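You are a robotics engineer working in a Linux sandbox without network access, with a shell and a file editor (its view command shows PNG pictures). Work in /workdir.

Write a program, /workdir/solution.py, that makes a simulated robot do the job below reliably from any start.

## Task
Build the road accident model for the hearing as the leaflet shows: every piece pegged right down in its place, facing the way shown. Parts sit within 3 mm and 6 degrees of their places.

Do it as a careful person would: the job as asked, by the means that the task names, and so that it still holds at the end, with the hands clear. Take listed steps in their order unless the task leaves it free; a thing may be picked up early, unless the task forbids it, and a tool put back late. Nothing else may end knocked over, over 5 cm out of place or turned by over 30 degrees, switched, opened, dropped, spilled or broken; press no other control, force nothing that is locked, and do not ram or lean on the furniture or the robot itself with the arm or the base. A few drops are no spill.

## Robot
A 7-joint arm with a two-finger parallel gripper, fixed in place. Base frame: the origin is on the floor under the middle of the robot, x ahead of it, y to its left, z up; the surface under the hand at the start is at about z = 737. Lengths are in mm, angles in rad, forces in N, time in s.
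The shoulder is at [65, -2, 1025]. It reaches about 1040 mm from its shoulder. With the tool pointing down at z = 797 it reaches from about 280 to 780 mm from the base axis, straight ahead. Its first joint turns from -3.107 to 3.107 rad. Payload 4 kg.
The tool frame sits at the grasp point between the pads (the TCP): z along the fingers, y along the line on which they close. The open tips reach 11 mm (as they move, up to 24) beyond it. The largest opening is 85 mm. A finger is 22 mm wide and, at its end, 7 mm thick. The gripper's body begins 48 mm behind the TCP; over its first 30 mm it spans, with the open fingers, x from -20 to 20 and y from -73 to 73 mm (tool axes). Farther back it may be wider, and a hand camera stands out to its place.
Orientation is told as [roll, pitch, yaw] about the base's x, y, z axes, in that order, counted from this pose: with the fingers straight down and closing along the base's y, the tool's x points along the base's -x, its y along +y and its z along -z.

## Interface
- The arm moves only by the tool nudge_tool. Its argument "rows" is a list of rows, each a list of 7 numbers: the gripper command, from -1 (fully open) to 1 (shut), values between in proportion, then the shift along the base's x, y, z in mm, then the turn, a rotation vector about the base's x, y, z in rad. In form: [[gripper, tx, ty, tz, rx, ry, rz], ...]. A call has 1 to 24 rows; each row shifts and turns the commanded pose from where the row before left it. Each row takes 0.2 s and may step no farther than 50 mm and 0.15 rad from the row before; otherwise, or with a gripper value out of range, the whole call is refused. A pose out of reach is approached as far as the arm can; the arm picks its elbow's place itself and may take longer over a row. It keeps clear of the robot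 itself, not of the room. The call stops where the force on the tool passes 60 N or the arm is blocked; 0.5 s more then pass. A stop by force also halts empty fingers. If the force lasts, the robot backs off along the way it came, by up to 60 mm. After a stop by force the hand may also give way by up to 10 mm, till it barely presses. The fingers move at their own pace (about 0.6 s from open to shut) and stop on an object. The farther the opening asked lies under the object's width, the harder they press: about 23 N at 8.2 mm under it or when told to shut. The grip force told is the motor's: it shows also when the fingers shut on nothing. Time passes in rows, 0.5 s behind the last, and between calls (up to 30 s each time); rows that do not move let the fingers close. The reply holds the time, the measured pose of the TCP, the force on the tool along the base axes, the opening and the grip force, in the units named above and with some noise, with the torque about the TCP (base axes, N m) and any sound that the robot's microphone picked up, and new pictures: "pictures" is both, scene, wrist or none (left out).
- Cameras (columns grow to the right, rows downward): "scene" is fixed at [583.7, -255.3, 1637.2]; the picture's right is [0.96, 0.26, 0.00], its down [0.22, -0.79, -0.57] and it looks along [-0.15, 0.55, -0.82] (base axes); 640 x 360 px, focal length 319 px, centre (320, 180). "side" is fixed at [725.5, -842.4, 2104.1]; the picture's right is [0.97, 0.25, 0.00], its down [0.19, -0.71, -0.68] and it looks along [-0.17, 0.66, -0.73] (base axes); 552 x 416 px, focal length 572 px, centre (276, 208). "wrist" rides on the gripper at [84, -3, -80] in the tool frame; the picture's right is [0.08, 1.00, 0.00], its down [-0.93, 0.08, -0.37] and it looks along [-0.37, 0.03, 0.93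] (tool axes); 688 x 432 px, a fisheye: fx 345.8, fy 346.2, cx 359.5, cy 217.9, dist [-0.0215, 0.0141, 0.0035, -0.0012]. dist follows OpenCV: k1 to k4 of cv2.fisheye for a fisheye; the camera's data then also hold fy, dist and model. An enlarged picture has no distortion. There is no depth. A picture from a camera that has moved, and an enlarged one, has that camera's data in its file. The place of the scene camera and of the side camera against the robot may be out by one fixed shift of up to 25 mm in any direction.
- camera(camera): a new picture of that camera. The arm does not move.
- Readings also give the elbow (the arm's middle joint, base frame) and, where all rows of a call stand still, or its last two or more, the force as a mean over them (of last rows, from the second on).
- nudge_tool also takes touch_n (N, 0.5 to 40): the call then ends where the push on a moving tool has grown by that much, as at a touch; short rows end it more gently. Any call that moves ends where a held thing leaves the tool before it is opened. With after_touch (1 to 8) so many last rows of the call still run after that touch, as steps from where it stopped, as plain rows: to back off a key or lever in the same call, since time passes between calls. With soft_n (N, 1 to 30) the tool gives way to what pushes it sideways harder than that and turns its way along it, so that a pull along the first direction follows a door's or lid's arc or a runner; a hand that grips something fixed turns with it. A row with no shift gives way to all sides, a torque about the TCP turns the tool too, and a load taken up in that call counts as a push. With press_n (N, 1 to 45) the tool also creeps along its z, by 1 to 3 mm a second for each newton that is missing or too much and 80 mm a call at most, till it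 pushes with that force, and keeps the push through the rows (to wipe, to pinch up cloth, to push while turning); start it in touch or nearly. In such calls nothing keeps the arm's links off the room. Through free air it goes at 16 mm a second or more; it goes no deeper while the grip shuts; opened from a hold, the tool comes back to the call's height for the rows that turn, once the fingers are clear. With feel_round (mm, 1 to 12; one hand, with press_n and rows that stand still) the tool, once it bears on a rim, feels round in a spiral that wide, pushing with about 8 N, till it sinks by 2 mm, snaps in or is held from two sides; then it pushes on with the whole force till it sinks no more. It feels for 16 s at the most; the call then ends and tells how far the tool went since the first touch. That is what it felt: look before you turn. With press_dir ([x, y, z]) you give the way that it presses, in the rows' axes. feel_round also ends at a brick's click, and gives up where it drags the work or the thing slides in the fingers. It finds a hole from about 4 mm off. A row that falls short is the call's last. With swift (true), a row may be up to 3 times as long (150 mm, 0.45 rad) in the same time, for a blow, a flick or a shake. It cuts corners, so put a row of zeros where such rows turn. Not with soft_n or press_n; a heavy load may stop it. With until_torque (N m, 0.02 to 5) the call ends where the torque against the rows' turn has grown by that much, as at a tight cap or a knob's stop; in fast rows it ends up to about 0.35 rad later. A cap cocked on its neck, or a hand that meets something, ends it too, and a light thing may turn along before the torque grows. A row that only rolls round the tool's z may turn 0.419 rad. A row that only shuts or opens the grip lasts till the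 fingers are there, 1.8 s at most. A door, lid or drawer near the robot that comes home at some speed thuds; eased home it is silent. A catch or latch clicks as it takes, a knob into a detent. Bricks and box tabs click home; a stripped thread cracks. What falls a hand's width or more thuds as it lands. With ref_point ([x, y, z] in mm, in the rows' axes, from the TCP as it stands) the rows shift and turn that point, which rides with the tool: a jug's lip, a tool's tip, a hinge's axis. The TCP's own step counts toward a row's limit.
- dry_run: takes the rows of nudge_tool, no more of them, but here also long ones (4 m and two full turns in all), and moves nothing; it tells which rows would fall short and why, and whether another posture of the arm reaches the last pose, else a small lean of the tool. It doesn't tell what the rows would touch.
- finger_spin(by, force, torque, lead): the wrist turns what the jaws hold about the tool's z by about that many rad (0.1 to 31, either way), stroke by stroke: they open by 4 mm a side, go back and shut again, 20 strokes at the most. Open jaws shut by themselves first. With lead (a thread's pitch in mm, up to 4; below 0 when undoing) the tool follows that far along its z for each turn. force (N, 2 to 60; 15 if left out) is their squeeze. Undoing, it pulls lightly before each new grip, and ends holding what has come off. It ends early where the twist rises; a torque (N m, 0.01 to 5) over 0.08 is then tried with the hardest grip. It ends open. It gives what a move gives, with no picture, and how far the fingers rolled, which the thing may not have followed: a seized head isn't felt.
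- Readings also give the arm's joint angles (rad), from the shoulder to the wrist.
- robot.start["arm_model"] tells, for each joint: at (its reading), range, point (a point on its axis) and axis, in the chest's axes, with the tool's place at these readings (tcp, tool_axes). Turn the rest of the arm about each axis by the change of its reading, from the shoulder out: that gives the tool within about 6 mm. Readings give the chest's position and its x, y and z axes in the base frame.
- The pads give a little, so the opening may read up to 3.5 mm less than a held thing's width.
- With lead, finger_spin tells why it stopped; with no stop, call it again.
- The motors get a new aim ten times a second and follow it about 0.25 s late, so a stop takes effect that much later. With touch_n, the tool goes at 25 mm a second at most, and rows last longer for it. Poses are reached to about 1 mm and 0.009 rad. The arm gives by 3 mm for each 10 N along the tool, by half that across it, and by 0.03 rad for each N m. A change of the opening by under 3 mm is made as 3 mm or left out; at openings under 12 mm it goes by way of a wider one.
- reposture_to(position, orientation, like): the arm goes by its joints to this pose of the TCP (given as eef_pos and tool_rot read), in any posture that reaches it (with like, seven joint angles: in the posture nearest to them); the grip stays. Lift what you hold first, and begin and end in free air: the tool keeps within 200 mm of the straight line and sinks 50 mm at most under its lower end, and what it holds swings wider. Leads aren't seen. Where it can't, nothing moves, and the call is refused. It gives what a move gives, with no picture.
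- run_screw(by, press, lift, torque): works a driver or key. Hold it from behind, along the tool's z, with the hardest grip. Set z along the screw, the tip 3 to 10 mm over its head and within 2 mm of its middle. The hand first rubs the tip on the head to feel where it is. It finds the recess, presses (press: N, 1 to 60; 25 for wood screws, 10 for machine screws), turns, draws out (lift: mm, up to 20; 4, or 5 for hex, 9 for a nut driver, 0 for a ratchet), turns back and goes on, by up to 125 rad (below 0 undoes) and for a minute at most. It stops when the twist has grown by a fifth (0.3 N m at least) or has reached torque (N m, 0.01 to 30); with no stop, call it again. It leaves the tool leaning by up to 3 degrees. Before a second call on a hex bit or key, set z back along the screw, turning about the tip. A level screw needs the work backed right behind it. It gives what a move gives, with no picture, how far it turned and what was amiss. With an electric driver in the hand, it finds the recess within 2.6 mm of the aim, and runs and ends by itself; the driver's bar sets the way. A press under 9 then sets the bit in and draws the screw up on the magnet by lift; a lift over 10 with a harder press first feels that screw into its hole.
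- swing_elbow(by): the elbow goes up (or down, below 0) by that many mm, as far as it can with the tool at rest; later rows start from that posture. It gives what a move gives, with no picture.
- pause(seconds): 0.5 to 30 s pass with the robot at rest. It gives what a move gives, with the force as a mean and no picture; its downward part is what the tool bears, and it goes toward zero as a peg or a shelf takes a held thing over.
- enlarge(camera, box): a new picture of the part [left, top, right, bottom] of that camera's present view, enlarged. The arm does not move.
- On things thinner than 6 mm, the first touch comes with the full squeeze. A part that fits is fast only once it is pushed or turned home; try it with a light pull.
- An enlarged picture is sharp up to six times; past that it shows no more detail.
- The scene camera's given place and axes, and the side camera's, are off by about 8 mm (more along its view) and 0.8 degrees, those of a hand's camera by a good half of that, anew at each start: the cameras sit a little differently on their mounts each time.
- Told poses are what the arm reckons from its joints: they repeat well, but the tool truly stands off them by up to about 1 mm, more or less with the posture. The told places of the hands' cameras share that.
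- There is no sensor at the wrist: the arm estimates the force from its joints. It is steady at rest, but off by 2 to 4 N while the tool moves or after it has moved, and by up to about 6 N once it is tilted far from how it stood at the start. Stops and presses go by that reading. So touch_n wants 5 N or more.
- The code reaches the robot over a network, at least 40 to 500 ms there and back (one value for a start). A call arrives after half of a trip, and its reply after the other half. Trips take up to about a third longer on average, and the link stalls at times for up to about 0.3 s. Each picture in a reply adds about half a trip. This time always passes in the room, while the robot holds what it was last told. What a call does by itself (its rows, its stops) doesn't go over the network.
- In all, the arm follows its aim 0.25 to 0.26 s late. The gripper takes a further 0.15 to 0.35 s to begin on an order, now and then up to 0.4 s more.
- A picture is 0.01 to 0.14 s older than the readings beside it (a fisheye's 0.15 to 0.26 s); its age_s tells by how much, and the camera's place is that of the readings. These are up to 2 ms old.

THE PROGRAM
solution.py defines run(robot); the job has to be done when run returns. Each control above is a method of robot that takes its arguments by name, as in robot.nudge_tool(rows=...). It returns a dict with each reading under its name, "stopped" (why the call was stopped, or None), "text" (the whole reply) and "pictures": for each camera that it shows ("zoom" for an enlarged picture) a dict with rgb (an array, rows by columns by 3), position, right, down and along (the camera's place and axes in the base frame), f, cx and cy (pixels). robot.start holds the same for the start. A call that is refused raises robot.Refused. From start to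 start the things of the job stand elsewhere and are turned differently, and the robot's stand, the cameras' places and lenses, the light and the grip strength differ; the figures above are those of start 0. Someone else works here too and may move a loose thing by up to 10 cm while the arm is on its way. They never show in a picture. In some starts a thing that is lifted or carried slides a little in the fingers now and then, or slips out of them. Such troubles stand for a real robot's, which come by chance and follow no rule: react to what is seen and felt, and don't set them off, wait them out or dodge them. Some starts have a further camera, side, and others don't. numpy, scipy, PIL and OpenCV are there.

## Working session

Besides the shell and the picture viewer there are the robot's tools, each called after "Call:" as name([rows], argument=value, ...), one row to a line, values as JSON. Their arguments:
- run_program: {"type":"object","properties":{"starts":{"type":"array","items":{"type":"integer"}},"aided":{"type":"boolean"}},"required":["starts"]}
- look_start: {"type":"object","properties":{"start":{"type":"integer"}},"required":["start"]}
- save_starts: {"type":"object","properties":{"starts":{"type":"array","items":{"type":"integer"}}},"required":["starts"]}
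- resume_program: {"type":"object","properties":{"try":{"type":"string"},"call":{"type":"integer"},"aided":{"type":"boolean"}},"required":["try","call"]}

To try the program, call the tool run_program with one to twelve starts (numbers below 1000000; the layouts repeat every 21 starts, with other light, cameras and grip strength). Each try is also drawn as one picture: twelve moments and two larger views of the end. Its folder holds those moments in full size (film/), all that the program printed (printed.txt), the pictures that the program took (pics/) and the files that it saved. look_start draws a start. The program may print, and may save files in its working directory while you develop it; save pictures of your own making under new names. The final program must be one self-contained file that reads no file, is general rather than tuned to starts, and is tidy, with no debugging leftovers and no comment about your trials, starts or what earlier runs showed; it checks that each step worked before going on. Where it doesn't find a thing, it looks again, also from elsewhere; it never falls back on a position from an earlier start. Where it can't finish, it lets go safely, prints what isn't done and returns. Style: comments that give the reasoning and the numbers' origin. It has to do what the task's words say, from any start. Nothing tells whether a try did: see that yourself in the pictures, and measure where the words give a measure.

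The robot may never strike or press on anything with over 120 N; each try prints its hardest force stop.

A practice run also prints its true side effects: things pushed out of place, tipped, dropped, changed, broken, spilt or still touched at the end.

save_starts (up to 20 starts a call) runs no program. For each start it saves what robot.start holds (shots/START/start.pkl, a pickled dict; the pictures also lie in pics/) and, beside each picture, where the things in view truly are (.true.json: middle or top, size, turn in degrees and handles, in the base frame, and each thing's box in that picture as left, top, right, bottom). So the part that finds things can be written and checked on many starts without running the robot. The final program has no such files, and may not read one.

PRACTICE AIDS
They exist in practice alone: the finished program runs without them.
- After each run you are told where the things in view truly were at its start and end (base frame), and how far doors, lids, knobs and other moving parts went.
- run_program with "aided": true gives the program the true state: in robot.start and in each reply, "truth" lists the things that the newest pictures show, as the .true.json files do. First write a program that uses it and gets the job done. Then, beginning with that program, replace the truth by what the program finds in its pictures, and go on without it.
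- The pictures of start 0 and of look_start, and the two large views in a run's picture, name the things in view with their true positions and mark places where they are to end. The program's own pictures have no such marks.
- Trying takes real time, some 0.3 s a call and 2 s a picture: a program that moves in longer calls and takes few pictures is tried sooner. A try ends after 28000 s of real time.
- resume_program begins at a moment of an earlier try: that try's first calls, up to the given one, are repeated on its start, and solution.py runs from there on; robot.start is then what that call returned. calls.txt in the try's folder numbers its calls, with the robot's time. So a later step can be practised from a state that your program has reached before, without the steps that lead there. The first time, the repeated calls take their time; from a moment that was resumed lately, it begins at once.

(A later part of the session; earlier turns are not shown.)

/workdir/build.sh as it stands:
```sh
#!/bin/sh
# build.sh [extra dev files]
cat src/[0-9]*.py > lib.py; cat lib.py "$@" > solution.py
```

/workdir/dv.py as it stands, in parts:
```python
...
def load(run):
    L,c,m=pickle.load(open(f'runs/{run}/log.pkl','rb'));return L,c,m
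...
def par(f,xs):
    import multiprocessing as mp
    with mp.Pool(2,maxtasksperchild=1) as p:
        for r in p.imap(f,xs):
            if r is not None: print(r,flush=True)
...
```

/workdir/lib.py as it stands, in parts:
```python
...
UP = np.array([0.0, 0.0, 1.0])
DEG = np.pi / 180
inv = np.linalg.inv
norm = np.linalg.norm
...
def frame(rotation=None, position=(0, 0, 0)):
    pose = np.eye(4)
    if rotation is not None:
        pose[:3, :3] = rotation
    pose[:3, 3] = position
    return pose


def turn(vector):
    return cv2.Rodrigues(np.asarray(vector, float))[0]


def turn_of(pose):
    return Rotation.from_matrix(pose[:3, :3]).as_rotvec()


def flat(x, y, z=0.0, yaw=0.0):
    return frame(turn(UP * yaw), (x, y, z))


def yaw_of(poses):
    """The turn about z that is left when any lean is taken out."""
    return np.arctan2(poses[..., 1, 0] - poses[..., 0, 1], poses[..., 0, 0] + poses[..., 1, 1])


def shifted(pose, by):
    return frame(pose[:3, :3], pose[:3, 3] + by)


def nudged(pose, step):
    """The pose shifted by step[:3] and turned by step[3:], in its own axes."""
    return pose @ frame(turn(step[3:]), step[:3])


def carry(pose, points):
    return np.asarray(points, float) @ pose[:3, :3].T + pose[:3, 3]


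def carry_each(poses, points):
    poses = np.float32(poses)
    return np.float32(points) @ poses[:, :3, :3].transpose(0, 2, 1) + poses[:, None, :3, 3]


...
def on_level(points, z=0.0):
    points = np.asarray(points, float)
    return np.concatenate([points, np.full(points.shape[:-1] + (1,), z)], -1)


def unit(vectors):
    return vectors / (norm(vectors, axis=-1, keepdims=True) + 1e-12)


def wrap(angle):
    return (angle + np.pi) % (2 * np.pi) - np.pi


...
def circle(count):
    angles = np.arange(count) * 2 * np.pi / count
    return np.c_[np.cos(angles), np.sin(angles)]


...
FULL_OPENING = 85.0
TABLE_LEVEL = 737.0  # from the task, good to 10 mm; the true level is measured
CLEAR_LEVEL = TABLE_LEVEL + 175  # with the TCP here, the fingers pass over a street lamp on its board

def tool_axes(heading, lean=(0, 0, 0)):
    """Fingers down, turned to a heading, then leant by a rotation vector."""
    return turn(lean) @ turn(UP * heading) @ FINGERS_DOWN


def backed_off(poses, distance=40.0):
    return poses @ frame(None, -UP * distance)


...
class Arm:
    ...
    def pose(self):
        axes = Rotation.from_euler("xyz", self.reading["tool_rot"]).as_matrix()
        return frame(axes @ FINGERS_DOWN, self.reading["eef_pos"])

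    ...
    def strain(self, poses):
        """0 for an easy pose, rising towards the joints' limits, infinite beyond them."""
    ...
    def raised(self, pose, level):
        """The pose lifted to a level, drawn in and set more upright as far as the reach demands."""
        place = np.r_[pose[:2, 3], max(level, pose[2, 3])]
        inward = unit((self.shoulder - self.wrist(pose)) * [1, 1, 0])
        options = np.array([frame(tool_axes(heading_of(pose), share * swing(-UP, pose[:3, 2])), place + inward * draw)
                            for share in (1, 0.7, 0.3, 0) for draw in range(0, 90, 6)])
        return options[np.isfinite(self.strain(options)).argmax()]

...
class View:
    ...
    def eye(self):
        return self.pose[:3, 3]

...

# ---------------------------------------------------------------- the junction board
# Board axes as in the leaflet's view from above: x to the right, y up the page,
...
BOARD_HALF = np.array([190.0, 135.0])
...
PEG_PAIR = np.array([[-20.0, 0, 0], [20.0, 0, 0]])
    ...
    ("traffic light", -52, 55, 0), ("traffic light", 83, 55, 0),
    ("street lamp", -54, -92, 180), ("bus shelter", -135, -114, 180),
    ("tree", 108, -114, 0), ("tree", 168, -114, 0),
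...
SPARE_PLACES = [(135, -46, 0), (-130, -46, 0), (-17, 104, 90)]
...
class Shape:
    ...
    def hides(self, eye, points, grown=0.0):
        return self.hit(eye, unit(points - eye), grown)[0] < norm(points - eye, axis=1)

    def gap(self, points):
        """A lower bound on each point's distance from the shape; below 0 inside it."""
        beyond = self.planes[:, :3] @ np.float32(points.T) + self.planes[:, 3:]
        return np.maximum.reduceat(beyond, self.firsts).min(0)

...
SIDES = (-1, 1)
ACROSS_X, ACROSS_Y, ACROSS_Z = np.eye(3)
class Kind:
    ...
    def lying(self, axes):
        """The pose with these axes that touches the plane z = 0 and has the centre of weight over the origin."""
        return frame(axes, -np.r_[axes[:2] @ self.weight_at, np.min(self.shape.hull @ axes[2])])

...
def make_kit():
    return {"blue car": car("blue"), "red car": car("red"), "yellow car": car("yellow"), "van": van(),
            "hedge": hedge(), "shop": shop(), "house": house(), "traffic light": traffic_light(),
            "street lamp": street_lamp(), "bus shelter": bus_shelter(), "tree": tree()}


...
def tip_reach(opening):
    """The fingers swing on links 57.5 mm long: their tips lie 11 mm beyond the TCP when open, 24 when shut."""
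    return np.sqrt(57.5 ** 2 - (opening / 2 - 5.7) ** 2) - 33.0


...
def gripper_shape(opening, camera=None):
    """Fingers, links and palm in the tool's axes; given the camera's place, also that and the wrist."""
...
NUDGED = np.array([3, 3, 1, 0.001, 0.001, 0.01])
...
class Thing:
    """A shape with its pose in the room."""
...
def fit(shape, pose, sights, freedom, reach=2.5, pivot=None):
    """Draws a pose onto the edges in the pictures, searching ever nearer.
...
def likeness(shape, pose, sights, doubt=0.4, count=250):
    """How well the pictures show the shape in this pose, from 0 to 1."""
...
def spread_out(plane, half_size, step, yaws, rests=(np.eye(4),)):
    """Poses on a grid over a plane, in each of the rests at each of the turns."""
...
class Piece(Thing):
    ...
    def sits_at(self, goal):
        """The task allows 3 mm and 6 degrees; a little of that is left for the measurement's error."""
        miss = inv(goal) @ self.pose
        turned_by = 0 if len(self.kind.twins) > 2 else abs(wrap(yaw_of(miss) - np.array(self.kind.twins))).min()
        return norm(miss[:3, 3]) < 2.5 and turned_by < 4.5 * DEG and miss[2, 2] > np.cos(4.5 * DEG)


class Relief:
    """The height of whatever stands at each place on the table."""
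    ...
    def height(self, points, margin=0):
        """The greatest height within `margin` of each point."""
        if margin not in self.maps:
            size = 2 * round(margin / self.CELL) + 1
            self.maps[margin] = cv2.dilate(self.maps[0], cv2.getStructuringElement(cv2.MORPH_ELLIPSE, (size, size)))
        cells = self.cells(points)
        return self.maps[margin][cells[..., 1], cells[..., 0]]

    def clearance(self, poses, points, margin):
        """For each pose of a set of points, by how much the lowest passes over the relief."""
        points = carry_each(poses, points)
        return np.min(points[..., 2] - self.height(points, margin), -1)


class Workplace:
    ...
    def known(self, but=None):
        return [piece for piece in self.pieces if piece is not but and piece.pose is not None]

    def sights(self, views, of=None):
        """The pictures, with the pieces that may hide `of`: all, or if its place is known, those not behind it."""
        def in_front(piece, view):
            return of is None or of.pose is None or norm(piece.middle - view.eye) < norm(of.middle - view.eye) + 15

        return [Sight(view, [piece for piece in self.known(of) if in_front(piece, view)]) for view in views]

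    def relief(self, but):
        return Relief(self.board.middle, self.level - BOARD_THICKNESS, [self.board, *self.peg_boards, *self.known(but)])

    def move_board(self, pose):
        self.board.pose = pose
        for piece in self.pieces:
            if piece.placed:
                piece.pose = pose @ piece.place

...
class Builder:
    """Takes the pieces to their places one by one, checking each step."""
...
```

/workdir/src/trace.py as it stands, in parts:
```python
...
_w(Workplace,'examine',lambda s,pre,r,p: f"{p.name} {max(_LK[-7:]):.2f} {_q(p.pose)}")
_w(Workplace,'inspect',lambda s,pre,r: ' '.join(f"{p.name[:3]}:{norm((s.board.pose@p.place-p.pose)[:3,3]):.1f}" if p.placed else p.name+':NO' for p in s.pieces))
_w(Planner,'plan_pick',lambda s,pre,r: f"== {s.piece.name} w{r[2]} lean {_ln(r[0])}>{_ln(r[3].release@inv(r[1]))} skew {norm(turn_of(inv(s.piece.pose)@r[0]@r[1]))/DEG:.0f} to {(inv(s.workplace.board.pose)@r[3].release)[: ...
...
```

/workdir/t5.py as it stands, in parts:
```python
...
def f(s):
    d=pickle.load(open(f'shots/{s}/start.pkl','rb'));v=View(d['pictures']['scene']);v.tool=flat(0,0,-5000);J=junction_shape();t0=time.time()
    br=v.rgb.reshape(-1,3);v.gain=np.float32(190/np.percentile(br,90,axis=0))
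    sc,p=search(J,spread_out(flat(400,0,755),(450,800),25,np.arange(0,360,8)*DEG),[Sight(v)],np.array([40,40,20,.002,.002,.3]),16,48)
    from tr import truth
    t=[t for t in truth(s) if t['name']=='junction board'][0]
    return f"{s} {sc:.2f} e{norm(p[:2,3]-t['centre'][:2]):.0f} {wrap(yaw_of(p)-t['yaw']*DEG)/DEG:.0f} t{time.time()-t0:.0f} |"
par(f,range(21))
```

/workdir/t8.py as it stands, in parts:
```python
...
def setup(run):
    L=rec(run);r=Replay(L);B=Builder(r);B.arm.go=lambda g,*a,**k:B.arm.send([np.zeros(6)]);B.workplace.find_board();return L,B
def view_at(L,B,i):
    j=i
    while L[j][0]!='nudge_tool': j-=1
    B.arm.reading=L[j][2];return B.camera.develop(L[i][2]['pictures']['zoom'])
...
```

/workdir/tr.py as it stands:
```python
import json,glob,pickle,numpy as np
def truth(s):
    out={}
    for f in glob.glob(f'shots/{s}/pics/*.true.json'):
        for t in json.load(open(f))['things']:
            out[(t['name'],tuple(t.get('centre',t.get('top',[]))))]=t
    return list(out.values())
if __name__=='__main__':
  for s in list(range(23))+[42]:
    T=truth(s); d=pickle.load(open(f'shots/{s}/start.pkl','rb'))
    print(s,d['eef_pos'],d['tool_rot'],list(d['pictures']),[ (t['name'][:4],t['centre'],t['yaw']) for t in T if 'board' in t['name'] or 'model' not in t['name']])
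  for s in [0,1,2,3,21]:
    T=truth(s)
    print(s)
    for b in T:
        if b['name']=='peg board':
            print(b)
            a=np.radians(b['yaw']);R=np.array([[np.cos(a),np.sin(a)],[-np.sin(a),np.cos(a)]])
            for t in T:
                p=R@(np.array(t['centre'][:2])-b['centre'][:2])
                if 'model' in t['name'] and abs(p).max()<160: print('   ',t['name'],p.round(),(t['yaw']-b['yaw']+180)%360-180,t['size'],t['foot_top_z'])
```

View /workdir/m_011_start9.png

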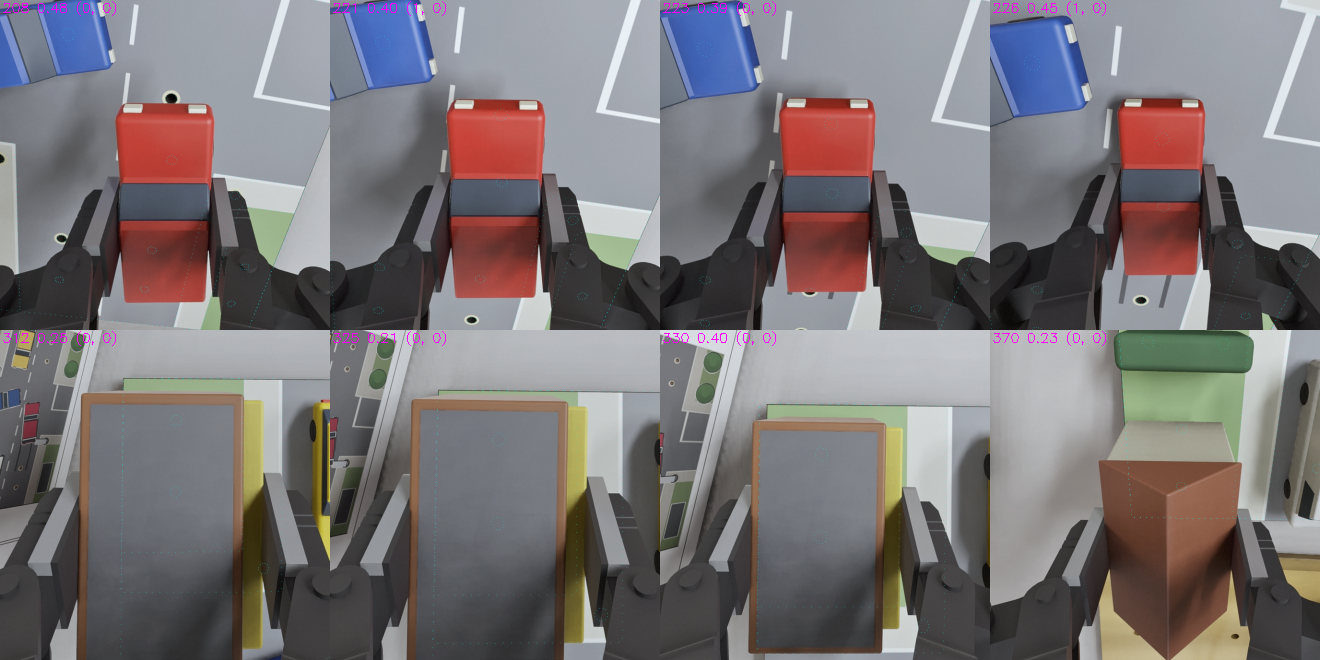

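```bash
cd /workdir && cat > t9.py <<'E'
from t8 import *
import re
def f(run):
    L,B=setup(run);W=B.workplace;out=run;k=0;P0=W.board.pose.copy()
    for line in open(f'runs/{run}/trace.txt'):
        w=line.split();i=int(w[0])
        if '==' in w:
            while not line.split('== ')[1].startswith(W.pieces[k].name) and k<12: W.pieces[k].placed=True;k+=1
            if W.pieces[k].name in('tree','traffic light') and ('[83.' in line or '168.' in line) and k in(7,11): W.pieces[k].placed=True;k+=1
            W.move_board(P0);out+='\n'+W.pieces[k].name[:6]
        if w[1]=='look_in_hand':
            x=np.array(re.findall(r'-?\d+\.\d*',line.split(' at ')[1]),float);p=W.pieces[k];p.pose=P0@p.place@frame(turn(x[3:]*DEG),x[:3])
            v=view_at(L,B,i);S=W.sights([v]);P=fit(W.board.shape,flat(*W.board.pose[:2,3],W.level,yaw_of(W.board.pose)),S,NUDGED);a=likeness(W.board.shape,P,S,.02,1000);W.board.pose=P
            d=inv(P0@p.place)@P@p.place;out+=' |%.2f %.1f %.1f %.1f %.1f'%(a,*d[:3,3],yaw_of(d)/DEG)
    return out
if __name__=='__main__': par(f,['011_start19','011_start6'])
E
time python t9.py
```

```text
011_start19
blue c |0.90 -0.4 -0.2 0.2 -0.0 |0.84 -0.7 0.0 0.6 -0.0 |0.81 -0.9 0.1 1.0 -0.0 |0.79 -0.8 0.0 0.8 -0.0
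red ca
yellow |0.88 0.4 0.0 0.1 -0.1 |0.85 0.5 -0.1 0.3 -0.2 |0.82 0.5 -0.1 -0.0 -0.2 |0.80 0.4 0.1 0.2 -0.2
van |0.82 0.2 -0.0 0.8 0.1 |0.80 0.1 -0.2 1.0 0.1 |0.79 0.1 -0.1 0.2 0.0 |0.72 0.1 -0.1 0.2 -0.1
hedge |0.83 0.1 0.1 0.2 0.0 |0.82 0.0 -0.0 0.2 0.1 |0.77 -0.2 -0.3 0.3 0.1 |0.73 -0.1 -0.2 0.4 0.1
shop |0.85 -0.5 0.0 -0.1 0.0 |0.78 -0.3 -0.3 -0.3 0.0 |0.77 -0.4 -0.4 -0.4 0.0 |0.78 -0.6 -0.5 -0.3 -0.1
house |0.87 0.1 -0.2 -0.3 0.1 |0.75 0.3 0.1 0.1 -0.0 |0.78 -0.3 -0.3 -0.1 0.0 |0.66 0.2 0.0 0.1 -0.2
traffi |0.82 0.3 0.3 0.0 -0.0 |0.76 0.1 0.3 -0.2 0.0 |0.77 0.0 0.2 -0.3 0.1 |0.76 0.2 0.2 -0.3 0.1
traffi |0.85 0.0 0.5 0.4 0.0 |0.76 -0.3 -0.4 -0.0 0.0 |0.78 -0.1 0.4 0.6 0.0 |0.80 -0.0 0.4 0.2 0.1
street |0.90 0.0 -0.6 0.7 -0.1 |0.90 -0.1 -0.3 0.9 -0.1 |0.88 0.2 -0.3 0.8 -0.1 |0.88 -0.1 -0.5 0.8 -0.1
bus sh |0.90 -0.3 -0.4 1.1 -0.1 |0.85 -0.0 -0.9 0.4 0.1 |0.81 -0.1 -0.8 0.6 0.1 |0.81 0.3 -0.8 0.5 0.1
tree |0.90 -0.1 0.2 -0.0 0.0 |0.90 -0.1 0.3 0.1 0.0 |0.87 -0.4 0.3 -0.1 0.1 |0.85 -0.3 0.6 -0.1 0.1
tree |0.85 0.3 -0.0 0.9 0.0 |0.75 0.3 -0.3 0.5 -0.0 |0.78 0.2 -0.2 0.5 -0.0 |0.70 0.1 -0.4 0.4 0.1
011_start6
blue c |0.88 0.2 0.2 0.2 0.0 |0.83 0.2 0.1 0.8 0.0 |0.80 -0.0 0.1 0.7 0.0 |0.79 -0.1 0.4 0.9 0.0
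red ca |0.76 0.1 -0.2 0.6 0.1 |0.67 -0.1 -0.8 0.4 -0.1 |0.62 -0.2 -0.9 0.7 -0.1 |0.56 0.2 -0.6 0.5 -0.1
yellow
yellow |0.89 0.3 0.0 1.1 -0.0 |0.82 0.3 -0.0 1.0 -0.2 |0.80 0.3 0.1 0.8 -0.1 |0.79 0.4 0.0 0.8 -0.1
van |0.88 -0.3 0.1 0.2 -0.1 |0.80 -0.6 0.2 0.2 -0.0 |0.80 -0.4 0.1 0.1 -0.0 |0.79 -0.5 0.2 0.0 0.0
hedge |0.88 -0.5 -1.0 -0.1 0.1 |0.82 -0.6 -0.7 0.1 0.1 |0.83 -0.9 -1.1 -0.4 0.1 |0.76 -0.7 -0.7 -0.1 0.1
shop |0.83 0.2 -0.1 0.5 0.1
shop |0.79 0.5 -0.6 1.2 -0.0 |0.79 0.5 -0.8 0.9 -0.0 |0.70 0.6 -0.6 1.0 -0.0 |0.57 0.4 -0.6 1.2 -0.0
house |0.87 0.5 -0.3 -0.4 -0.1 |0.76 0.8 -0.4 -0.0 -0.0 |0.71 0.8 -0.3 -0.2 0.0 |0.62 0.2 -0.1 0.2 0.1
traffi |0.87 0.5 0.3 0.7 -0.1 |0.85 0.4 -0.0 0.3 -0.0 |0.80 0.6 -0.2 -0.1 0.0 |0.74 0.4 -0.4 -0.4 0.0
traffi |0.87 0.2 0.1 1.0 0.0 |0.81 0.1 -0.5 0.4 0.0 |0.78 0.1 -0.5 0.4 0.1 |0.79 0.1 -0.9 -0.2 0.1
street |0.90 -0.1 -0.3 0.8 0.0 |0.88 0.2 0.1 0.7 -0.0 |0.87 -0.0 0.2 0.6 -0.0 |0.85 0.2 0.0 0.6 -0.0
bus sh |0.84 0.3 -0.3 0.8 -0.0 |0.87 0.5 -0.2 1.2 0.0 |0.84 0.2 -0.2 1.0 0.0 |0.77 -0.1 0.0 0.8 0.0
tree |0.90 -1.0 0.1 1.8 0.1 |0.87 -0.7 -0.2 1.5 0.1 |0.87 -0.7 0.4 1.5 0.1 |0.84 -0.8 -0.0 1.1 0.1
tree |0.89 -0.7 -0.0 2.2 -0.0 |0.88 -1.1 -0.1 2.1 0.0 |0.87 -0.5 0.6 1.7 0.0 |0.84 -0.9 -0.0 1.6 -0.0
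real	0m20.946s
user	0m39.994s
sys	0m0.534s
```

```bash
cd /workdir && cp -r src old/src_a && python - <<'E'
def edit(p,*pairs):
    s=open(p).read()
    for a,b in zip(pairs[::2],pairs[1::2]):
        assert s.count(a)==1,(p,a[:60],s.count(a))
        s=s.replace(a,b)
    open(p,'w').write(s)
import inspect
open('ed.py','w').write('''def edit(p,*pairs):
    p='src/'+p if not p.startswith('src/') else p
    import glob;p=glob.glob(p+'*')[0]
    s=open(p).read()
    for a,b in zip(pairs[::2],pairs[1::2]):
        if isinstance(a,tuple):
            assert s.count(a[0])==1,(p,a,s.count(a[0]))
            i=s.index(a[0]);j=len(s) if a[1] is None else s.index(a[1],i+1);s=s[:i]+b+s[j:]
        else:
            assert s.count(a)==1,(p,a[:60],s.count(a))
            s=s.replace(a,b)
    open(p,'w').write(s)
''')
E
cat > src/80_plan.py <<'E'
# ---------------------------------------------------------------- planning

PLAY = 12.0  # how much wider than a piece the fingers open round it
TIGHT_PLAY = 5.0  # the same where room is short; a piece is found to about 1 mm
HOVER = 28.0  # height from which a piece is aimed: its pegs, and room for having slid in the fingers
STEEPEST = 72 * DEG  # the hand's greatest lean

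# Where on the pads a piece is taken: across the finger, back from its tip, and the reluctance to do so.
# A leaning hand reaches a thin piece that lies flat only with a corner of its pads.
PAD_SPOTS = [(0, 12, 0), (0, 6, 0.3), (0, 2, 1.2), (8, 3, 1.8), (-8, 3, 1.8), (9, 0, 3.5), (-9, 0, 3.5)]

# Arrays over the ways to hold a piece: the tool's pose in the piece's axes, the piece's width there, and a cost.
Grasps = collections.namedtuple("Grasps", "tools widths costs")
# A way to set a piece down: its pose when let go and when at rest, a cost, and whether its pegs go into holes.
Stop = collections.namedtuple("Stop", "release rest cost pegged")
# The hand's pose at the piece, the piece's pose in the shut hand, its width, the opening to come with, and a stop.
Pick = collections.namedtuple("Pick", "hand held width opening stop")


@functools.lru_cache(maxsize=None)
def hand_points(width, play, eye):
    """Points all over the hand, opened round a piece; the finger tips also shut on it, as they then reach farther."""
    hand = gripper_shape(min(width + play, FULL_OPENING), eye)
    boxes = [part.points for part in hand.parts if len(part.points) == 8]
    faces = [(a + b) / 2 for box in boxes for a, b in itertools.combinations(box, 2)]
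    return np.vstack([hand.hull, gripper_shape(width).hull, hand.marks, faces])


@functools.lru_cache(maxsize=None)
def grasps_of(kind, eye):
    """Each grip from every direction round its closing line, as far as the hand keeps off the piece."""
    rows = []
    foot = on_level(7 * circle(8), 4.5)
    for (closing, middle, width, reluctance), side in itertools.product(kind.grips, SIDES):
        hand = gripper_shape(width + 2, eye)
        ahead = ACROSS_X if closing[2] else -UP
        square = frame(np.c_[np.cross(side * closing, ahead), side * closing, ahead], middle)
        spots = PAD_SPOTS if width < 15 else PAD_SPOTS[:-2]
        for angle, (across, back, cost) in itertools.product(np.arange(0, 360, 6) * DEG, spots):
            tool = square @ frame(turn([0, angle, 0])) @ frame(None, (across, 0, back - tip_reach(width)))
            if hand.gap(carry(inv(tool), kind.shape.marks[::5])).min() > 0:
                # A post is aimed by its foot, so the camera should see that.
                hidden = kind.shape.hides(carry(tool, eye), foot).mean() if len(kind.pegs) == 1 else 0
                rows.append((tool, width, reluctance + cost + 2 * hidden))
    return Grasps(*map(np.array, zip(*rows)))


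def tipped_from(kind, rest, axis):
    """Stops, 5 degrees apart, that are tipped out of a rest but fall back into it."""
    poses = [kind.lying(rest[:3, :3] @ turn(axis * angle * DEG)) for angle in range(0, 90, 5)]
    heights = carry_each(poses, [kind.weight_at])[:, 0, 2]
    # It falls back as long as its centre of weight has been rising; 10 degrees of that are kept in hand.
    rising = np.cumprod(np.diff(heights) > 0).sum()
    return [Stop(poses[k], rest, 0.3 * k, False) for k in range(rising - 1)]


@functools.lru_cache(maxsize=None)
def releases_of(kind):
    """Ways to lay a piece down on the plane z = 0: in a firm rest or, if it is a block, tipped out of one."""
    stops = []
    for rest, twin in itertools.product(kind.rests, kind.twins):
        rest = kind.lying(rest[:3, :3] @ turn(UP * twin))
        axes = [side * way for way in np.eye(3) for side in SIDES if abs(rest[2, :3] @ way) < 0.7]
        tipped = [tipped_from(kind, rest, axis)[:8] for axis in axes]
        if all(tipped):
            stops += tipped[0][:1] + [stop for series in tipped for stop in series[:0:-2] if len(kind.pegs) == 2]
    if np.ptp(kind.shape.box[:, 0]) > FULL_OPENING:
        # A vehicle is too long to be gripped end to end, so from its roof it has to go head over heels.
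        # Let go with one end on the ground, it drops onto its pegs and settles leaning or on its side.
        steep = [stop for side in SIDES for stop in tipped_from(kind, kind.lying(np.eye(3)), side * ACROSS_Y)[7:]]
        stops += [stop._replace(cost=stop.cost + 5) for stop in steep]
    return stops


class Planner:
    """Chooses how to take a piece and where to put it next, so that it gets to its place at the least cost.

    Where no one grasp serves at both ends, the piece is set down on the way and taken anew."""

    REGRASP = 5.0  # the cost of that; leaning by 30 degrees or nearing a joint's stop costs about 1

    def __init__(self, workplace, piece):
        self.workplace, self.arm, self.piece = workplace, workplace.arm, piece
        self.boards = [workplace.board, *workplace.peg_boards]
        self.relief = workplace.relief(piece)
        self.eye = tuple(workplace.camera.mounts[0][:3, 3].round())
        self.grasps = grasps_of(piece.kind, self.eye)

    def hand_costs(self, hands, widths, play=PLAY):
        """The cost of each of these poses of the hand, with its way in and a short lift."""
        lean = np.arccos(np.clip(-hands[:, 2, 2], -1, 1))
        costs = np.where(lean < STEEPEST, 0.8 * lean + 1.5 * lean ** 2, np.inf)
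        some = np.isfinite(costs)
        poses = hands[some]
        costs[some] += self.arm.strain(np.array([poses, backed_off(poses), flat(0, 0, HOVER) @ poses])).max(0)
        # The leaflet stands at least 15 mm behind the junction board and leans back by 36 degrees.
        leaflet = np.array([0, 1, -np.tan(36 * DEG), -BOARD_HALF[1] - 15]) @ inv(self.workplace.board.pose)
        for width in np.unique(widths):
            some = np.nonzero(np.isfinite(costs) & (widths == width))[0]
            points = hand_points(width, play, self.eye)
            low = (hands[some, 2, :3] @ points.T).min(1) + hands[some, 2, 3] < self.relief.floor + 2
            costs[some[low]], some = np.inf, some[~low]
            for poses in (hands, backed_off(hands)):
                blocked = self.relief.clearance(poses[some], points, 2) < 2
                costs[some[blocked]], some = np.inf, some[~blocked]
            costs[some] += np.clip(1 - self.relief.clearance(hands[some], points, 8) / 4, 0, 1.5)
            beyond = leaflet @ hands[some]
            costs[some] += np.clip(((beyond[:, :3] @ points.T).max(1) + np.minimum(beyond[:, 3], 0)) / 15, 0, 6)
        return costs

    def costs_at(self, poses, play=PLAY):
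        return np.array([self.hand_costs(pose @ self.grasps.tools, self.grasps.widths, play) for pose in poses])

    def has_room(self, pose):
        body = self.piece.shape.marks[self.piece.shape.marks[:, 2] > 2]
        return self.relief.clearance([pose], body, 4)[0] > -1

    def spare_holes(self):
        places = [self.piece.place] + [flat(x, y, 0, facing * DEG) for x, y, facing in SPARE_PLACES]
        yaws = (0, np.pi)
        if len(self.piece.kind.pegs) == 1:
            places[1:] = [place @ flat(*PEG_PAIR[0]) for place in places[1:]]
            yaws = np.arange(0, 360, 30) * DEG
        poses = [self.workplace.board.pose @ place @ flat(0, 0, 0, yaw) for place in places for yaw in yaws]
        return [Stop(pose, pose, 0, True) for pose in poses if self.has_room(pose)]

    def free_spots(self):
        """The best level place on each board, the best first: far from the pieces, and about 520 mm from
        the shoulder, where the hand leans most freely."""
        found = []
        for board in self.boards:
            spots = spread_out(board.pose, board.shape.box[-1, :2] - 55, 10, [0])[:, :3, 3]
            gaps = [other.shape.gap(carry(inv(other.pose), spots + 20 * UP))
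                    for other in self.workplace.known(self.piece)]
            room = np.min([np.full(len(spots), 110), *gaps], 0)
            reach = norm((spots - self.arm.shoulder)[:, :2], axis=1)
            merit = room + 3 * np.minimum(room, 70) - 0.3 * abs(reach - 520) - 0.2 * norm(spots - board.middle, axis=1)
            if room[merit.argmax()] > 45:
                found.append((merit.max(), flat(*spots[merit.argmax(), :2], board.pose[2, 3])))
        return [spot for _, spot in sorted(found, key=first, reverse=True)]

    def further_stops(self):
        """Ever more places to pause at, each lot with the cost from which it is worth considering."""
        yield 2 * self.REGRASP, self.spare_holes()
        for number, spot in enumerate(self.free_spots()):
            planes = [spot @ flat(0, 0, 0, yaw * DEG) for yaw in range(0, 360, 45)]
            yield 20 * (number + 1), [Stop(plane @ stop.release, plane @ stop.rest, stop.cost + 3, False)
                                      for plane in planes for stop in releases_of(self.piece.kind)]

    def onward(self, entry):
        """The number of the best grasp, given the cost of taking each, and the next stop with it."""
        home = self.workplace.board.pose @ self.piece.place
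        goals = [home @ flat(0, 0, 0, twin) for twin in self.piece.kind.twins]
        stops = [Stop(goal, goal, 0, True) for goal in goals]
        put = take = self.costs_at(goals)
        costs = entry + put
        for worth_it, more in self.further_stops():
            if costs.min() < worth_it:
                break
            more = [stop for stop in more if not any(alike(stop.rest, rest) for rest in self.piece.rests_tried)]
            if not more:
                continue
            stops += more
            put = np.vstack([put, self.costs_at([stop.release for stop in more])])
            # A later grasp has to leave room for the piece being measured a little lower than planned.
            take = np.vstack([take, self.costs_at([shifted(stop.rest, -UP) for stop in more]) + self.grasps.costs])
            pause = np.array([stop.cost + self.REGRASP for stop in stops])
            # What is left to do from each stop, by up to four more grasps.
            left = np.where(np.arange(len(stops)) < len(goals), 0, np.inf)
            for _ in range(4):
                left = np.minimum(left, pause + (take + (put + left[:, None]).min(0)).min(1))
            costs = entry + put + left[:, None]
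        stop, number = np.unravel_index(costs.argmin(), costs.shape)
        return (number, stops[stop]) if costs.min() < np.inf else (None, None)

    def plan_pick(self):
        """The best way to take the piece, or None.

        At the edge of its reach the hand may have to lean a little along the closing line;
        the piece then squares itself between the pads as it comes out."""
        grasps, pads = self.grasps, frame(None, 12 * UP)
        hands, plays, costs = [], [], []
        for skew in np.array([0, -4, 4, -7, 7, -10, 10, -14, 14, -19, 19]) * DEG:
            for play, cost in ((PLAY, 0), (TIGHT_PLAY, 2))[:2 if abs(skew) < 5 * DEG else 1]:
                hands.append(self.piece.pose @ grasps.tools @ pads @ frame(turn([skew, 0, 0])) @ inv(pads))
                plays.append(play)
                costs.append(self.hand_costs(hands[-1], grasps.widths, play) + cost + 25 * abs(skew))
        entry = np.min(costs, 0) + grasps.costs + sum(3 * alike(grasps.tools, tool) for tool in self.piece.bad_grasps)
        number, stop = self.onward(entry) if entry.min() < np.inf else (None, None)
        if stop is None:
            return None
        best, width = np.argmin(costs, 0)[number], grasps.widths[number]
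        return Pick(hands[best][number], inv(grasps.tools[number]), width, width + plays[best], stop)

    def slides(self):
        """Free straight slides that end where the piece can be gripped, as cost, direction and length."""
        piece = self.piece
        outline = np.vstack([carry(board.pose, board.shape.box)[:, :2] for board in self.boards])
        table = ConvexHull(outline).equations  # between the boards there is surely table
        lengths = np.arange(0, 76, 5)
        for way in on_level(circle(36)):
            poses = np.array([shifted(piece.pose, way * length) for length in lengths])
            body, weight = carry_each(poses, piece.shape.marks), carry_each(poses, [piece.kind.weight_at])[:, 0]
            buried = np.mean(body[..., 2] < self.relief.height(body) - 3, 1)
            outside = (weight[:, :2] @ table[:, :2].T + table[:, 2]).max(1)
            free = np.cumprod((buried < buried[0] + 0.02) & (outside <= max(outside[0], -10))).sum()
            falls = self.relief.height(weight) < self.relief.height(weight[0]) - 5
            for k in range(3, free, 3):
                cost = np.min(self.costs_at(poses[k:k + 1], 1.5 * PLAY) + self.grasps.costs)
                yield min(cost, 12 - 0.1 * lengths[k]) + 0.02 * lengths[k] + 3 * falls[k], way, lengths[k]

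    def plan_shove(self):
        """Where the fingers cannot get round a piece: the shut hand's poses before and after a push that frees it."""
        piece, points = self.piece, hand_points(0, 0, self.eye)
        own = Relief(piece.middle, self.relief.floor - 10, [piece])
        # Pushed low down, the piece slides rather than tips.
        aim = np.r_[carry(piece.pose, piece.kind.weight_at)[:2], carry(piece.pose, piece.shape.hull)[:, 2].min() + 4]
        leans = np.vstack([np.zeros(3), on_level(0.35 * circle(8)), on_level(0.7 * circle(8))])
        for _, way, length in sorted(self.slides(), key=first)[:40]:
            options = []
            for quarter, lean in itertools.product(range(4), leans):
                axes = tool_axes(np.arctan2(way[1], way[0]) + quarter * np.pi / 2, lean)
                hand = frame(axes, aim - np.r_[tip_reach(0) * axes[:2, 2], np.min(points @ axes[2])])
                line = np.array([shifted(hand, way * along) for along in np.arange(-110, 80, 2.5)])
                touch = np.argmax(own.clearance(line, points, 2) < 0)
                if touch > 1:
                    run = line[touch - 2:touch + int(length / 2.5) + 2]
                    options.append((self.hand_costs(run, np.zeros(len(run)), 0).max(), run[0], run[-1]))
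            cost, *ends = min(options, key=first, default=[np.inf])
            if cost < np.inf:
                return ends
        raise Stuck("the fingers cannot get at it")

    def travel_level(self, start, goal, held, width):
        """The TCP's level at which the hand and the piece pass 15 mm clear of everything."""
        points = np.vstack([hand_points(width, 0, self.eye), carry(held, self.piece.shape.marks[::3])])
        level = max(start[2, 3], goal[2, 3])
        while True:
            way = self.arm.way(self.arm.raised(start, level), self.arm.raised(goal, level), 12)
            if self.relief.clearance(way, points, 16).min() > 15:
                return level
            level += 5


E
python - <<'E'
from ed import edit
edit('10_','''    """A step did not work; the text says which."""
''','''    """A step did not work; the text says which."""


class Stuck(Trouble):
    """Trying the same again would be of no use."""
''','''def dot(a, b):''','''def alike(poses, other):
    """Whether poses lie within 20 mm and 15 degrees of another."""
    trace = np.sum(poses[..., :3, :3] * other[:3, :3], (-1, -2))
    return (norm(poses[..., :3, 3] - other[:3, 3], axis=-1) < 20) & (trace > 1 + 2 * np.cos(15 * DEG))


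def dot(a, b):''')
edit('70_',"""        self.placed = False

    def lose""","""        self.placed = False
        self.rests_tried, self.bad_grasps = [], []

    def lose""")
E
./build.sh; cat > t6.py <<'E'
from dv import *
import types
from tr import truth
def world(s):
    r=types.SimpleNamespace(start=pickle.load(open(f'shots/{s}/start.pkl','rb')));B=Builder(r);W=B.workplace;T=truth(s)
    for t in T:
        if t['name']=='junction board': W.level=t['centre'][2]+9;W.board.pose=flat(*t['centre'][:2],W.level,t['yaw']*DEG)
    for t in T:
        n=t['name'].replace('model ','');p=flat(*t['centre'][:2],W.level,t['yaw']*DEG)@flat(0,{'shop':3.5,'street lamp':9}.get(n,0))
        if n=='peg board': W.peg_boards.append(Thing(W.peg_board_shape,p))
        for q in W.pieces:
            if q.name==n and q.pose is None: q.pose=p;break
    for side in (-1,1):
        own=[p for p in W.known() if side*carry(inv(W.board.pose),p.middle)[0]>0];two=[p.pose for p in own if len(p.kind.pegs)==2];one=[p.pose[:3,3] for p in own if len(p.kind.pegs)==1]
        if two and one and not any(side*carry(inv(W.board.pose),b.middle)[0]>0 for b in W.peg_boards):
            P=frame(two[0][:3,:3],np.mean(two,0)[:3,3]);W.peg_boards.append(Thing(W.peg_board_shape,P@flat(np.sign(carry(inv(P),one[0])[0])*28,0)))
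    return B,W
lean=lambda P: np.arccos(min(1,-P[2,2]))/DEG
def settle(W,p,pose):
    pts=carry(pose,p.shape.marks);R=Relief(W.board.middle,W.level-18,[W.board,*W.peg_boards]);return shifted(pose,UP*(R.height(pts)-pts[:,2]).max())
def solve(W,p,dice=None):
    out='';p.rests_tried=[]
    for i in range(8):
        if dice is not None and p.pose[2,2]<.99: p.pose=shifted(nudged(p.pose@frame(None,p.shape.middle),np.r_[0,0,0,dice.normal(0,.012,3)])@frame(None,-p.shape.middle),dice.normal(0,.5,3))
        P=Planner(W,p);k=P.plan_pick()
        if k is None:
            try: a,b=P.plan_shove()
            except Trouble as e: return out+'FAIL'
            d=(b-a)[:3,3];p.pose=settle(W,p,shifted(p.pose,d-7*unit(d)));out+=f'shove{norm(d)-7:.0f}+';continue
        hand,held,w,o,stop=k
        sk=norm(turn_of(inv(p.pose)@hand@held))/DEG
        out+=f'w{w:.0f}'+'t'*(o-w<10)+f':{lean(hand):.0f}'+(f'/sk{sk:.0f}' if sk>1 else '')+(f'>{lean(stop.release@inv(held)):.0f}' if p.pose[2,2]<.99 or not stop.pegged else '')+('' if stop.pegged else f'L{stop.cost-3:.1f}');p.pose=stop.rest;p.rests_tried.append(stop.rest)
        if p.sits_at(W.board.pose@p.place): return out
        out+='+'
    return out+'LOOP'
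def f(s):
    B,W=world(s);out=f'{s}:';t0=time.time()
    for p in W.pieces:
        if p.pose is None: out+=' ?';continue
        r=solve(W,p);p.pose=W.board.pose@p.place
        if '+' in r or 'sk' in r or 't' in r or 'F' in r or p.name in('shop','house','bus shelter'): out+=f' {p.name[:3]} '+r
    return out+f' t{time.time()-t0:.0f}'
if __name__=='__main__': par(f,[int(a) for a in sys.argv[1:]] or range(21))
E
sed -i "s/'t'\*(o-w<10)/'t'*int(o-w<10)/" t6.py; time python t6.py
```

```text
0: sho w76:7/sk4 hou w74:6 bus w28:0 t14
1: sho w76:14/sk7 hou w74:12 bus w28:0 t15
2: sho w76:14/sk7 hou w50:18 bus w28:0 t13
3: sho w51:6 hou w74:0 bus w28:0 t15
4: sho w76:13/sk4 hou w74:6 bus w28:0 t12
5: sho w51:12 hou w50:36/sk4 bus w66:12 t12
6: sho w51:0 hou w74:0 bus w28:0 t13
7: sho w76:13/sk4 hou w50:18 bus w28:0 t13
8: sho w51:0 hou w74:18+w74:0 bus w66:6 t14
9: blu w34:31/sk10+w34:0 sho w51:24 hou w50:0 bus w28:0 t15
10: sho w51:0 hou w74:0 bus w28:0 t14
11: sho w51:6 hou w74:0 bus w28:0 t16
12: sho w51:30 hou w50:36 bus w66:12 t14
13: sho w76:18/sk4 hou w50:24 bus w28:0 t13
14: sho w51:0 hou w74:24+w74:0 bus w66:12 t13
15: sho w51:6 hou w50:31/sk7 bus w66:12 t13
16: sho w51:6 hou w50:30 bus w28:0 t14
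17: sho w51:6 hou w50:36 bus w28:6 t14
18: sho w51:6 hou w74:18 bus w28:0 t13
19: sho w51:12 hou w74:24+w74:0 bus w66:12 t12
20: sho w51:0 hou w50:30/sk4 bus w28:12 t12
real	2m28.803s
user	4m31.899s
sys	0m13.692s
```

```bash
cd /workdir && python - <<'E'
from ed import edit
edit('80_',"""        # The leaflet stands at least 15 mm behind the junction board and leans back by 36 degrees.
        leaflet = np.array([0, 1, -np.tan(36 * DEG), -BOARD_HALF[1] - 15]) @ inv(self.workplace.board.pose)
""","","""            beyond = leaflet @ hands[some]
            costs[some] += np.clip(((beyond[:, :3] @ points.T).max(1) + np.minimum(beyond[:, 3], 0)) / 15, 0, 6)
        return costs
""","""            costs[some] += np.clip(self.towards_leaflet(hands[some], points) / 15, 0, 6)
        return costs

    def towards_leaflet(self, hands, points):
        \"\"\"How far the hand gets into the room where the leaflet may be: that stands 15 mm or more
        behind the junction board and leans back by 36 degrees.\"\"\"
        local = inv(self.workplace.board.pose) @ hands
        beyond = np.array([0, 1, -np.tan(36 * DEG), -BOARD_HALF[1] - 15]) @ local
        return ((beyond[:, :3] @ points.T).max(1) + beyond[:, 3]) * (abs(local[:, 0, 3]) < BOARD_HALF[0] + 60)
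""")
E
./build.sh; cat > t10.py <<'E'
from t6 import *
def scenario(n):
    dice=np.random.default_rng(n);s=n%21;B,W=world(s)
    while True:
        k=dice.integers(13);p=W.pieces[k]
        if p.pose is not None: break
    for q in W.pieces[:k]: q.pose=W.board.pose@q.place
    a,b=p.pose,W.board.pose@p.place;t=np.clip(dice.uniform(-.3,1.3),0,1);r=dice.integers(len(p.kind.rests));rest=p.kind.rests[r]
    gap=lambda P: min(min(q.shape.gap(carry(inv(q.pose)@P,p.shape.marks[::2])).min(),p.shape.gap(carry(inv(P)@q.pose,q.shape.marks[::2])).min()) for q in W.known(p))
    sg=22
    while True:
        xy=(a+(b-a)*t)[:2,3]+dice.normal(0,sg,2);yaw=yaw_of(a)+wrap(yaw_of(b)-yaw_of(a))*t+dice.normal(0,.35 if len(p.kind.pegs)==2 else 3);sg+=.3
        P=settle(W,p,flat(*xy,0,yaw)@rest)
        if gap(P)>0.3: break
    p.pose=P;return B,W,p,dice,f'{n} {p.name} {rest[2,:3].round(1)} {carry(inv(W.board.pose),p.middle).round()} gap {gap(P):.0f}: '
def g(n):
    B,W,p,dice,d=scenario(n);t0=time.time();return d+solve(W,p,dice)+f' t{time.time()-t0:.0f}'
if __name__=='__main__': par(g,eval(sys.argv[1]))
E
python -c "
from dv import *
for n,k in make_kit().items(): print(n,[r[2,:3].round(2).tolist() for r in k.rests],len(releases_of(k)),len(grasps_of(k,(84,-3,-80)).costs))
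"; time timeout 550 python t10.py 'range(100)' > mc.txt; wc -l mc.txt; grep -E 'FAIL|LOOP' mc.txt; grep -c shove mc.txt
```

```text
blue car [[-0.0, 0.0, -1.0], [0.0, 1.0, -0.1], [-0.0, -1.0, -0.1], [0.0, 0.55, 0.84], [-0.0, -0.55, 0.84], [0.57, 0.0, 0.82]] 90 1726
red car [[-0.0, 0.0, -1.0], [0.0, 1.0, -0.1], [-0.0, -1.0, -0.1], [0.0, 0.55, 0.84], [-0.0, -0.55, 0.84], [0.57, 0.0, 0.82]] 90 1726
yellow car [[-0.0, 0.0, -1.0], [0.0, 1.0, -0.1], [-0.0, -1.0, -0.1], [0.0, 0.55, 0.84], [-0.0, -0.55, 0.84], [0.57, 0.0, 0.82]] 90 1726
van [[0.0, 1.0, -0.06], [-0.0, -1.0, -0.06], [-0.0, 0.0, -1.0], [0.0, -0.5, 0.86], [0.0, 0.5, 0.86], [0.99, 0.0, -0.1], [0.94, 0.0, 0.34], [-0.99, 0.0, 0.17]] 89 1546
hedge [[-0.0, -1.0, 0.0], [-0.0, 0.0, -1.0], [1.0, 0.0, 0.0], [0.82, 0.0, 0.57]] 66 1460
shop [[-0.0, -1.0, 0.0], [-0.0, 0.0, -1.0], [0.0, 0.99, 0.17], [0.0, 0.79, -0.61], [0.0, 0.43, 0.9], [-0.0, -0.43, 0.9], [-1.0, 0.0, 0.0], [1.0, 0.0, 0.0], [-0.51, 0.0, 0.86], [0.51, 0.0, 0.86]] 104 2176
house [[0.0, 1.0, 0.03], [-0.0, -1.0, 0.04], [0.0, 0.63, -0.78], [-0.0, -0.63, -0.78], [0.0, 0.41, 0.91], [-0.0, -0.42, 0.91], [1.0, 0.0, 0.04], [-1.0, 0.0, 0.04], [0.59, 0.0, 0.81], [-0.59, 0.0, 0.81]] 110 1782
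traffic light [[-0.0, -1.0, -0.03], [0.0, 1.0, -0.01], [1.0, 0.0, -0.01], [-1.0, 0.0, -0.01], [-0.0, 0.0, -1.0]] 5 1586
street lamp [[1.0, 0.0, -0.02], [-1.0, 0.0, -0.02], [-0.0, -1.0, -0.05], [0.45, -0.89, -0.03], [-0.45, -0.89, -0.03], [0.0, 0.98, 0.18], [-0.0, 0.0, -1.0]] 6 3175
bus shelter [[-0.0, -1.0, 0.05], [0.0, 1.0, 0.05], [-0.0, 0.0, -1.0], [1.0, 0.0, 0.05], [-1.0, 0.0, 0.05], [-0.72, 0.0, 0.69], [0.72, 0.0, 0.69]] 68 1824
tree [[0.99, 0.13, 0.0], [-0.1, 0.79, -0.61], [-0.0, 0.0, -1.0]] 12 7200
0 mc.txt
0
real	9m10.014s
user	0m15.525s
sys	0m2.995s
```

```bash
cd /workdir && pkill -f t10.py; cat > p.py <<'E'
from t10 import *
import cProfile,pstats,signal
def h(*a): raise KeyboardInterrupt
signal.signal(signal.SIGALRM,h);signal.alarm(50)
pr=cProfile.Profile();pr.enable()
try: print(g(int(sys.argv[1])))
except KeyboardInterrupt: pass
pr.disable();pstats.Stats(pr).sort_stats('cumtime').print_stats(14)
E
python p.py 0 | cut -c1-130; free -m
```

```text
         879406 function calls (879347 primitive calls) in 50.001 seconds

   Ordered by: cumulative time
   List reduced from 432 to 14 due to restriction <14>

   ncalls  tottime  percall  cumtime  percall filename:lineno(function)
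        6    0.209    0.035   94.990   15.832 /workdir/lib.py:1318(costs_at)
        1    0.000    0.000   50.001   50.001 /workdir/t6.py:21(solve)
        1    0.000    0.000   49.796   49.796 /workdir/lib.py:1383(plan_pick)
        1    0.018    0.018   48.559   48.559 /workdir/lib.py:1357(onward)
      315    1.621    0.005   48.225    0.153 /workdir/lib.py:1292(hand_costs)
      990    1.567    0.002   44.599    0.045 /workdir/lib.py:1010(clearance)
      991    9.511    0.010   30.654    0.031 /workdir/lib.py:1002(height)
     1167   16.012    0.014   21.140    0.018 /workdir/lib.py:999(cells)
     1142   11.755    0.010   11.759    0.010 /workdir/lib.py:68(carry_each)
     2748    0.009    0.000    3.492    0.001 {method 'clip' of 'numpy.ndarray' objects}
     9049    1.635    0.000    1.635    0.000 {method 'astype' of 'numpy.ndarray' objects}


               total        used        free      shared  buff/cache   available
Mem:            3984         394        3365          13         449        3590
Swap:              0           0           0
```

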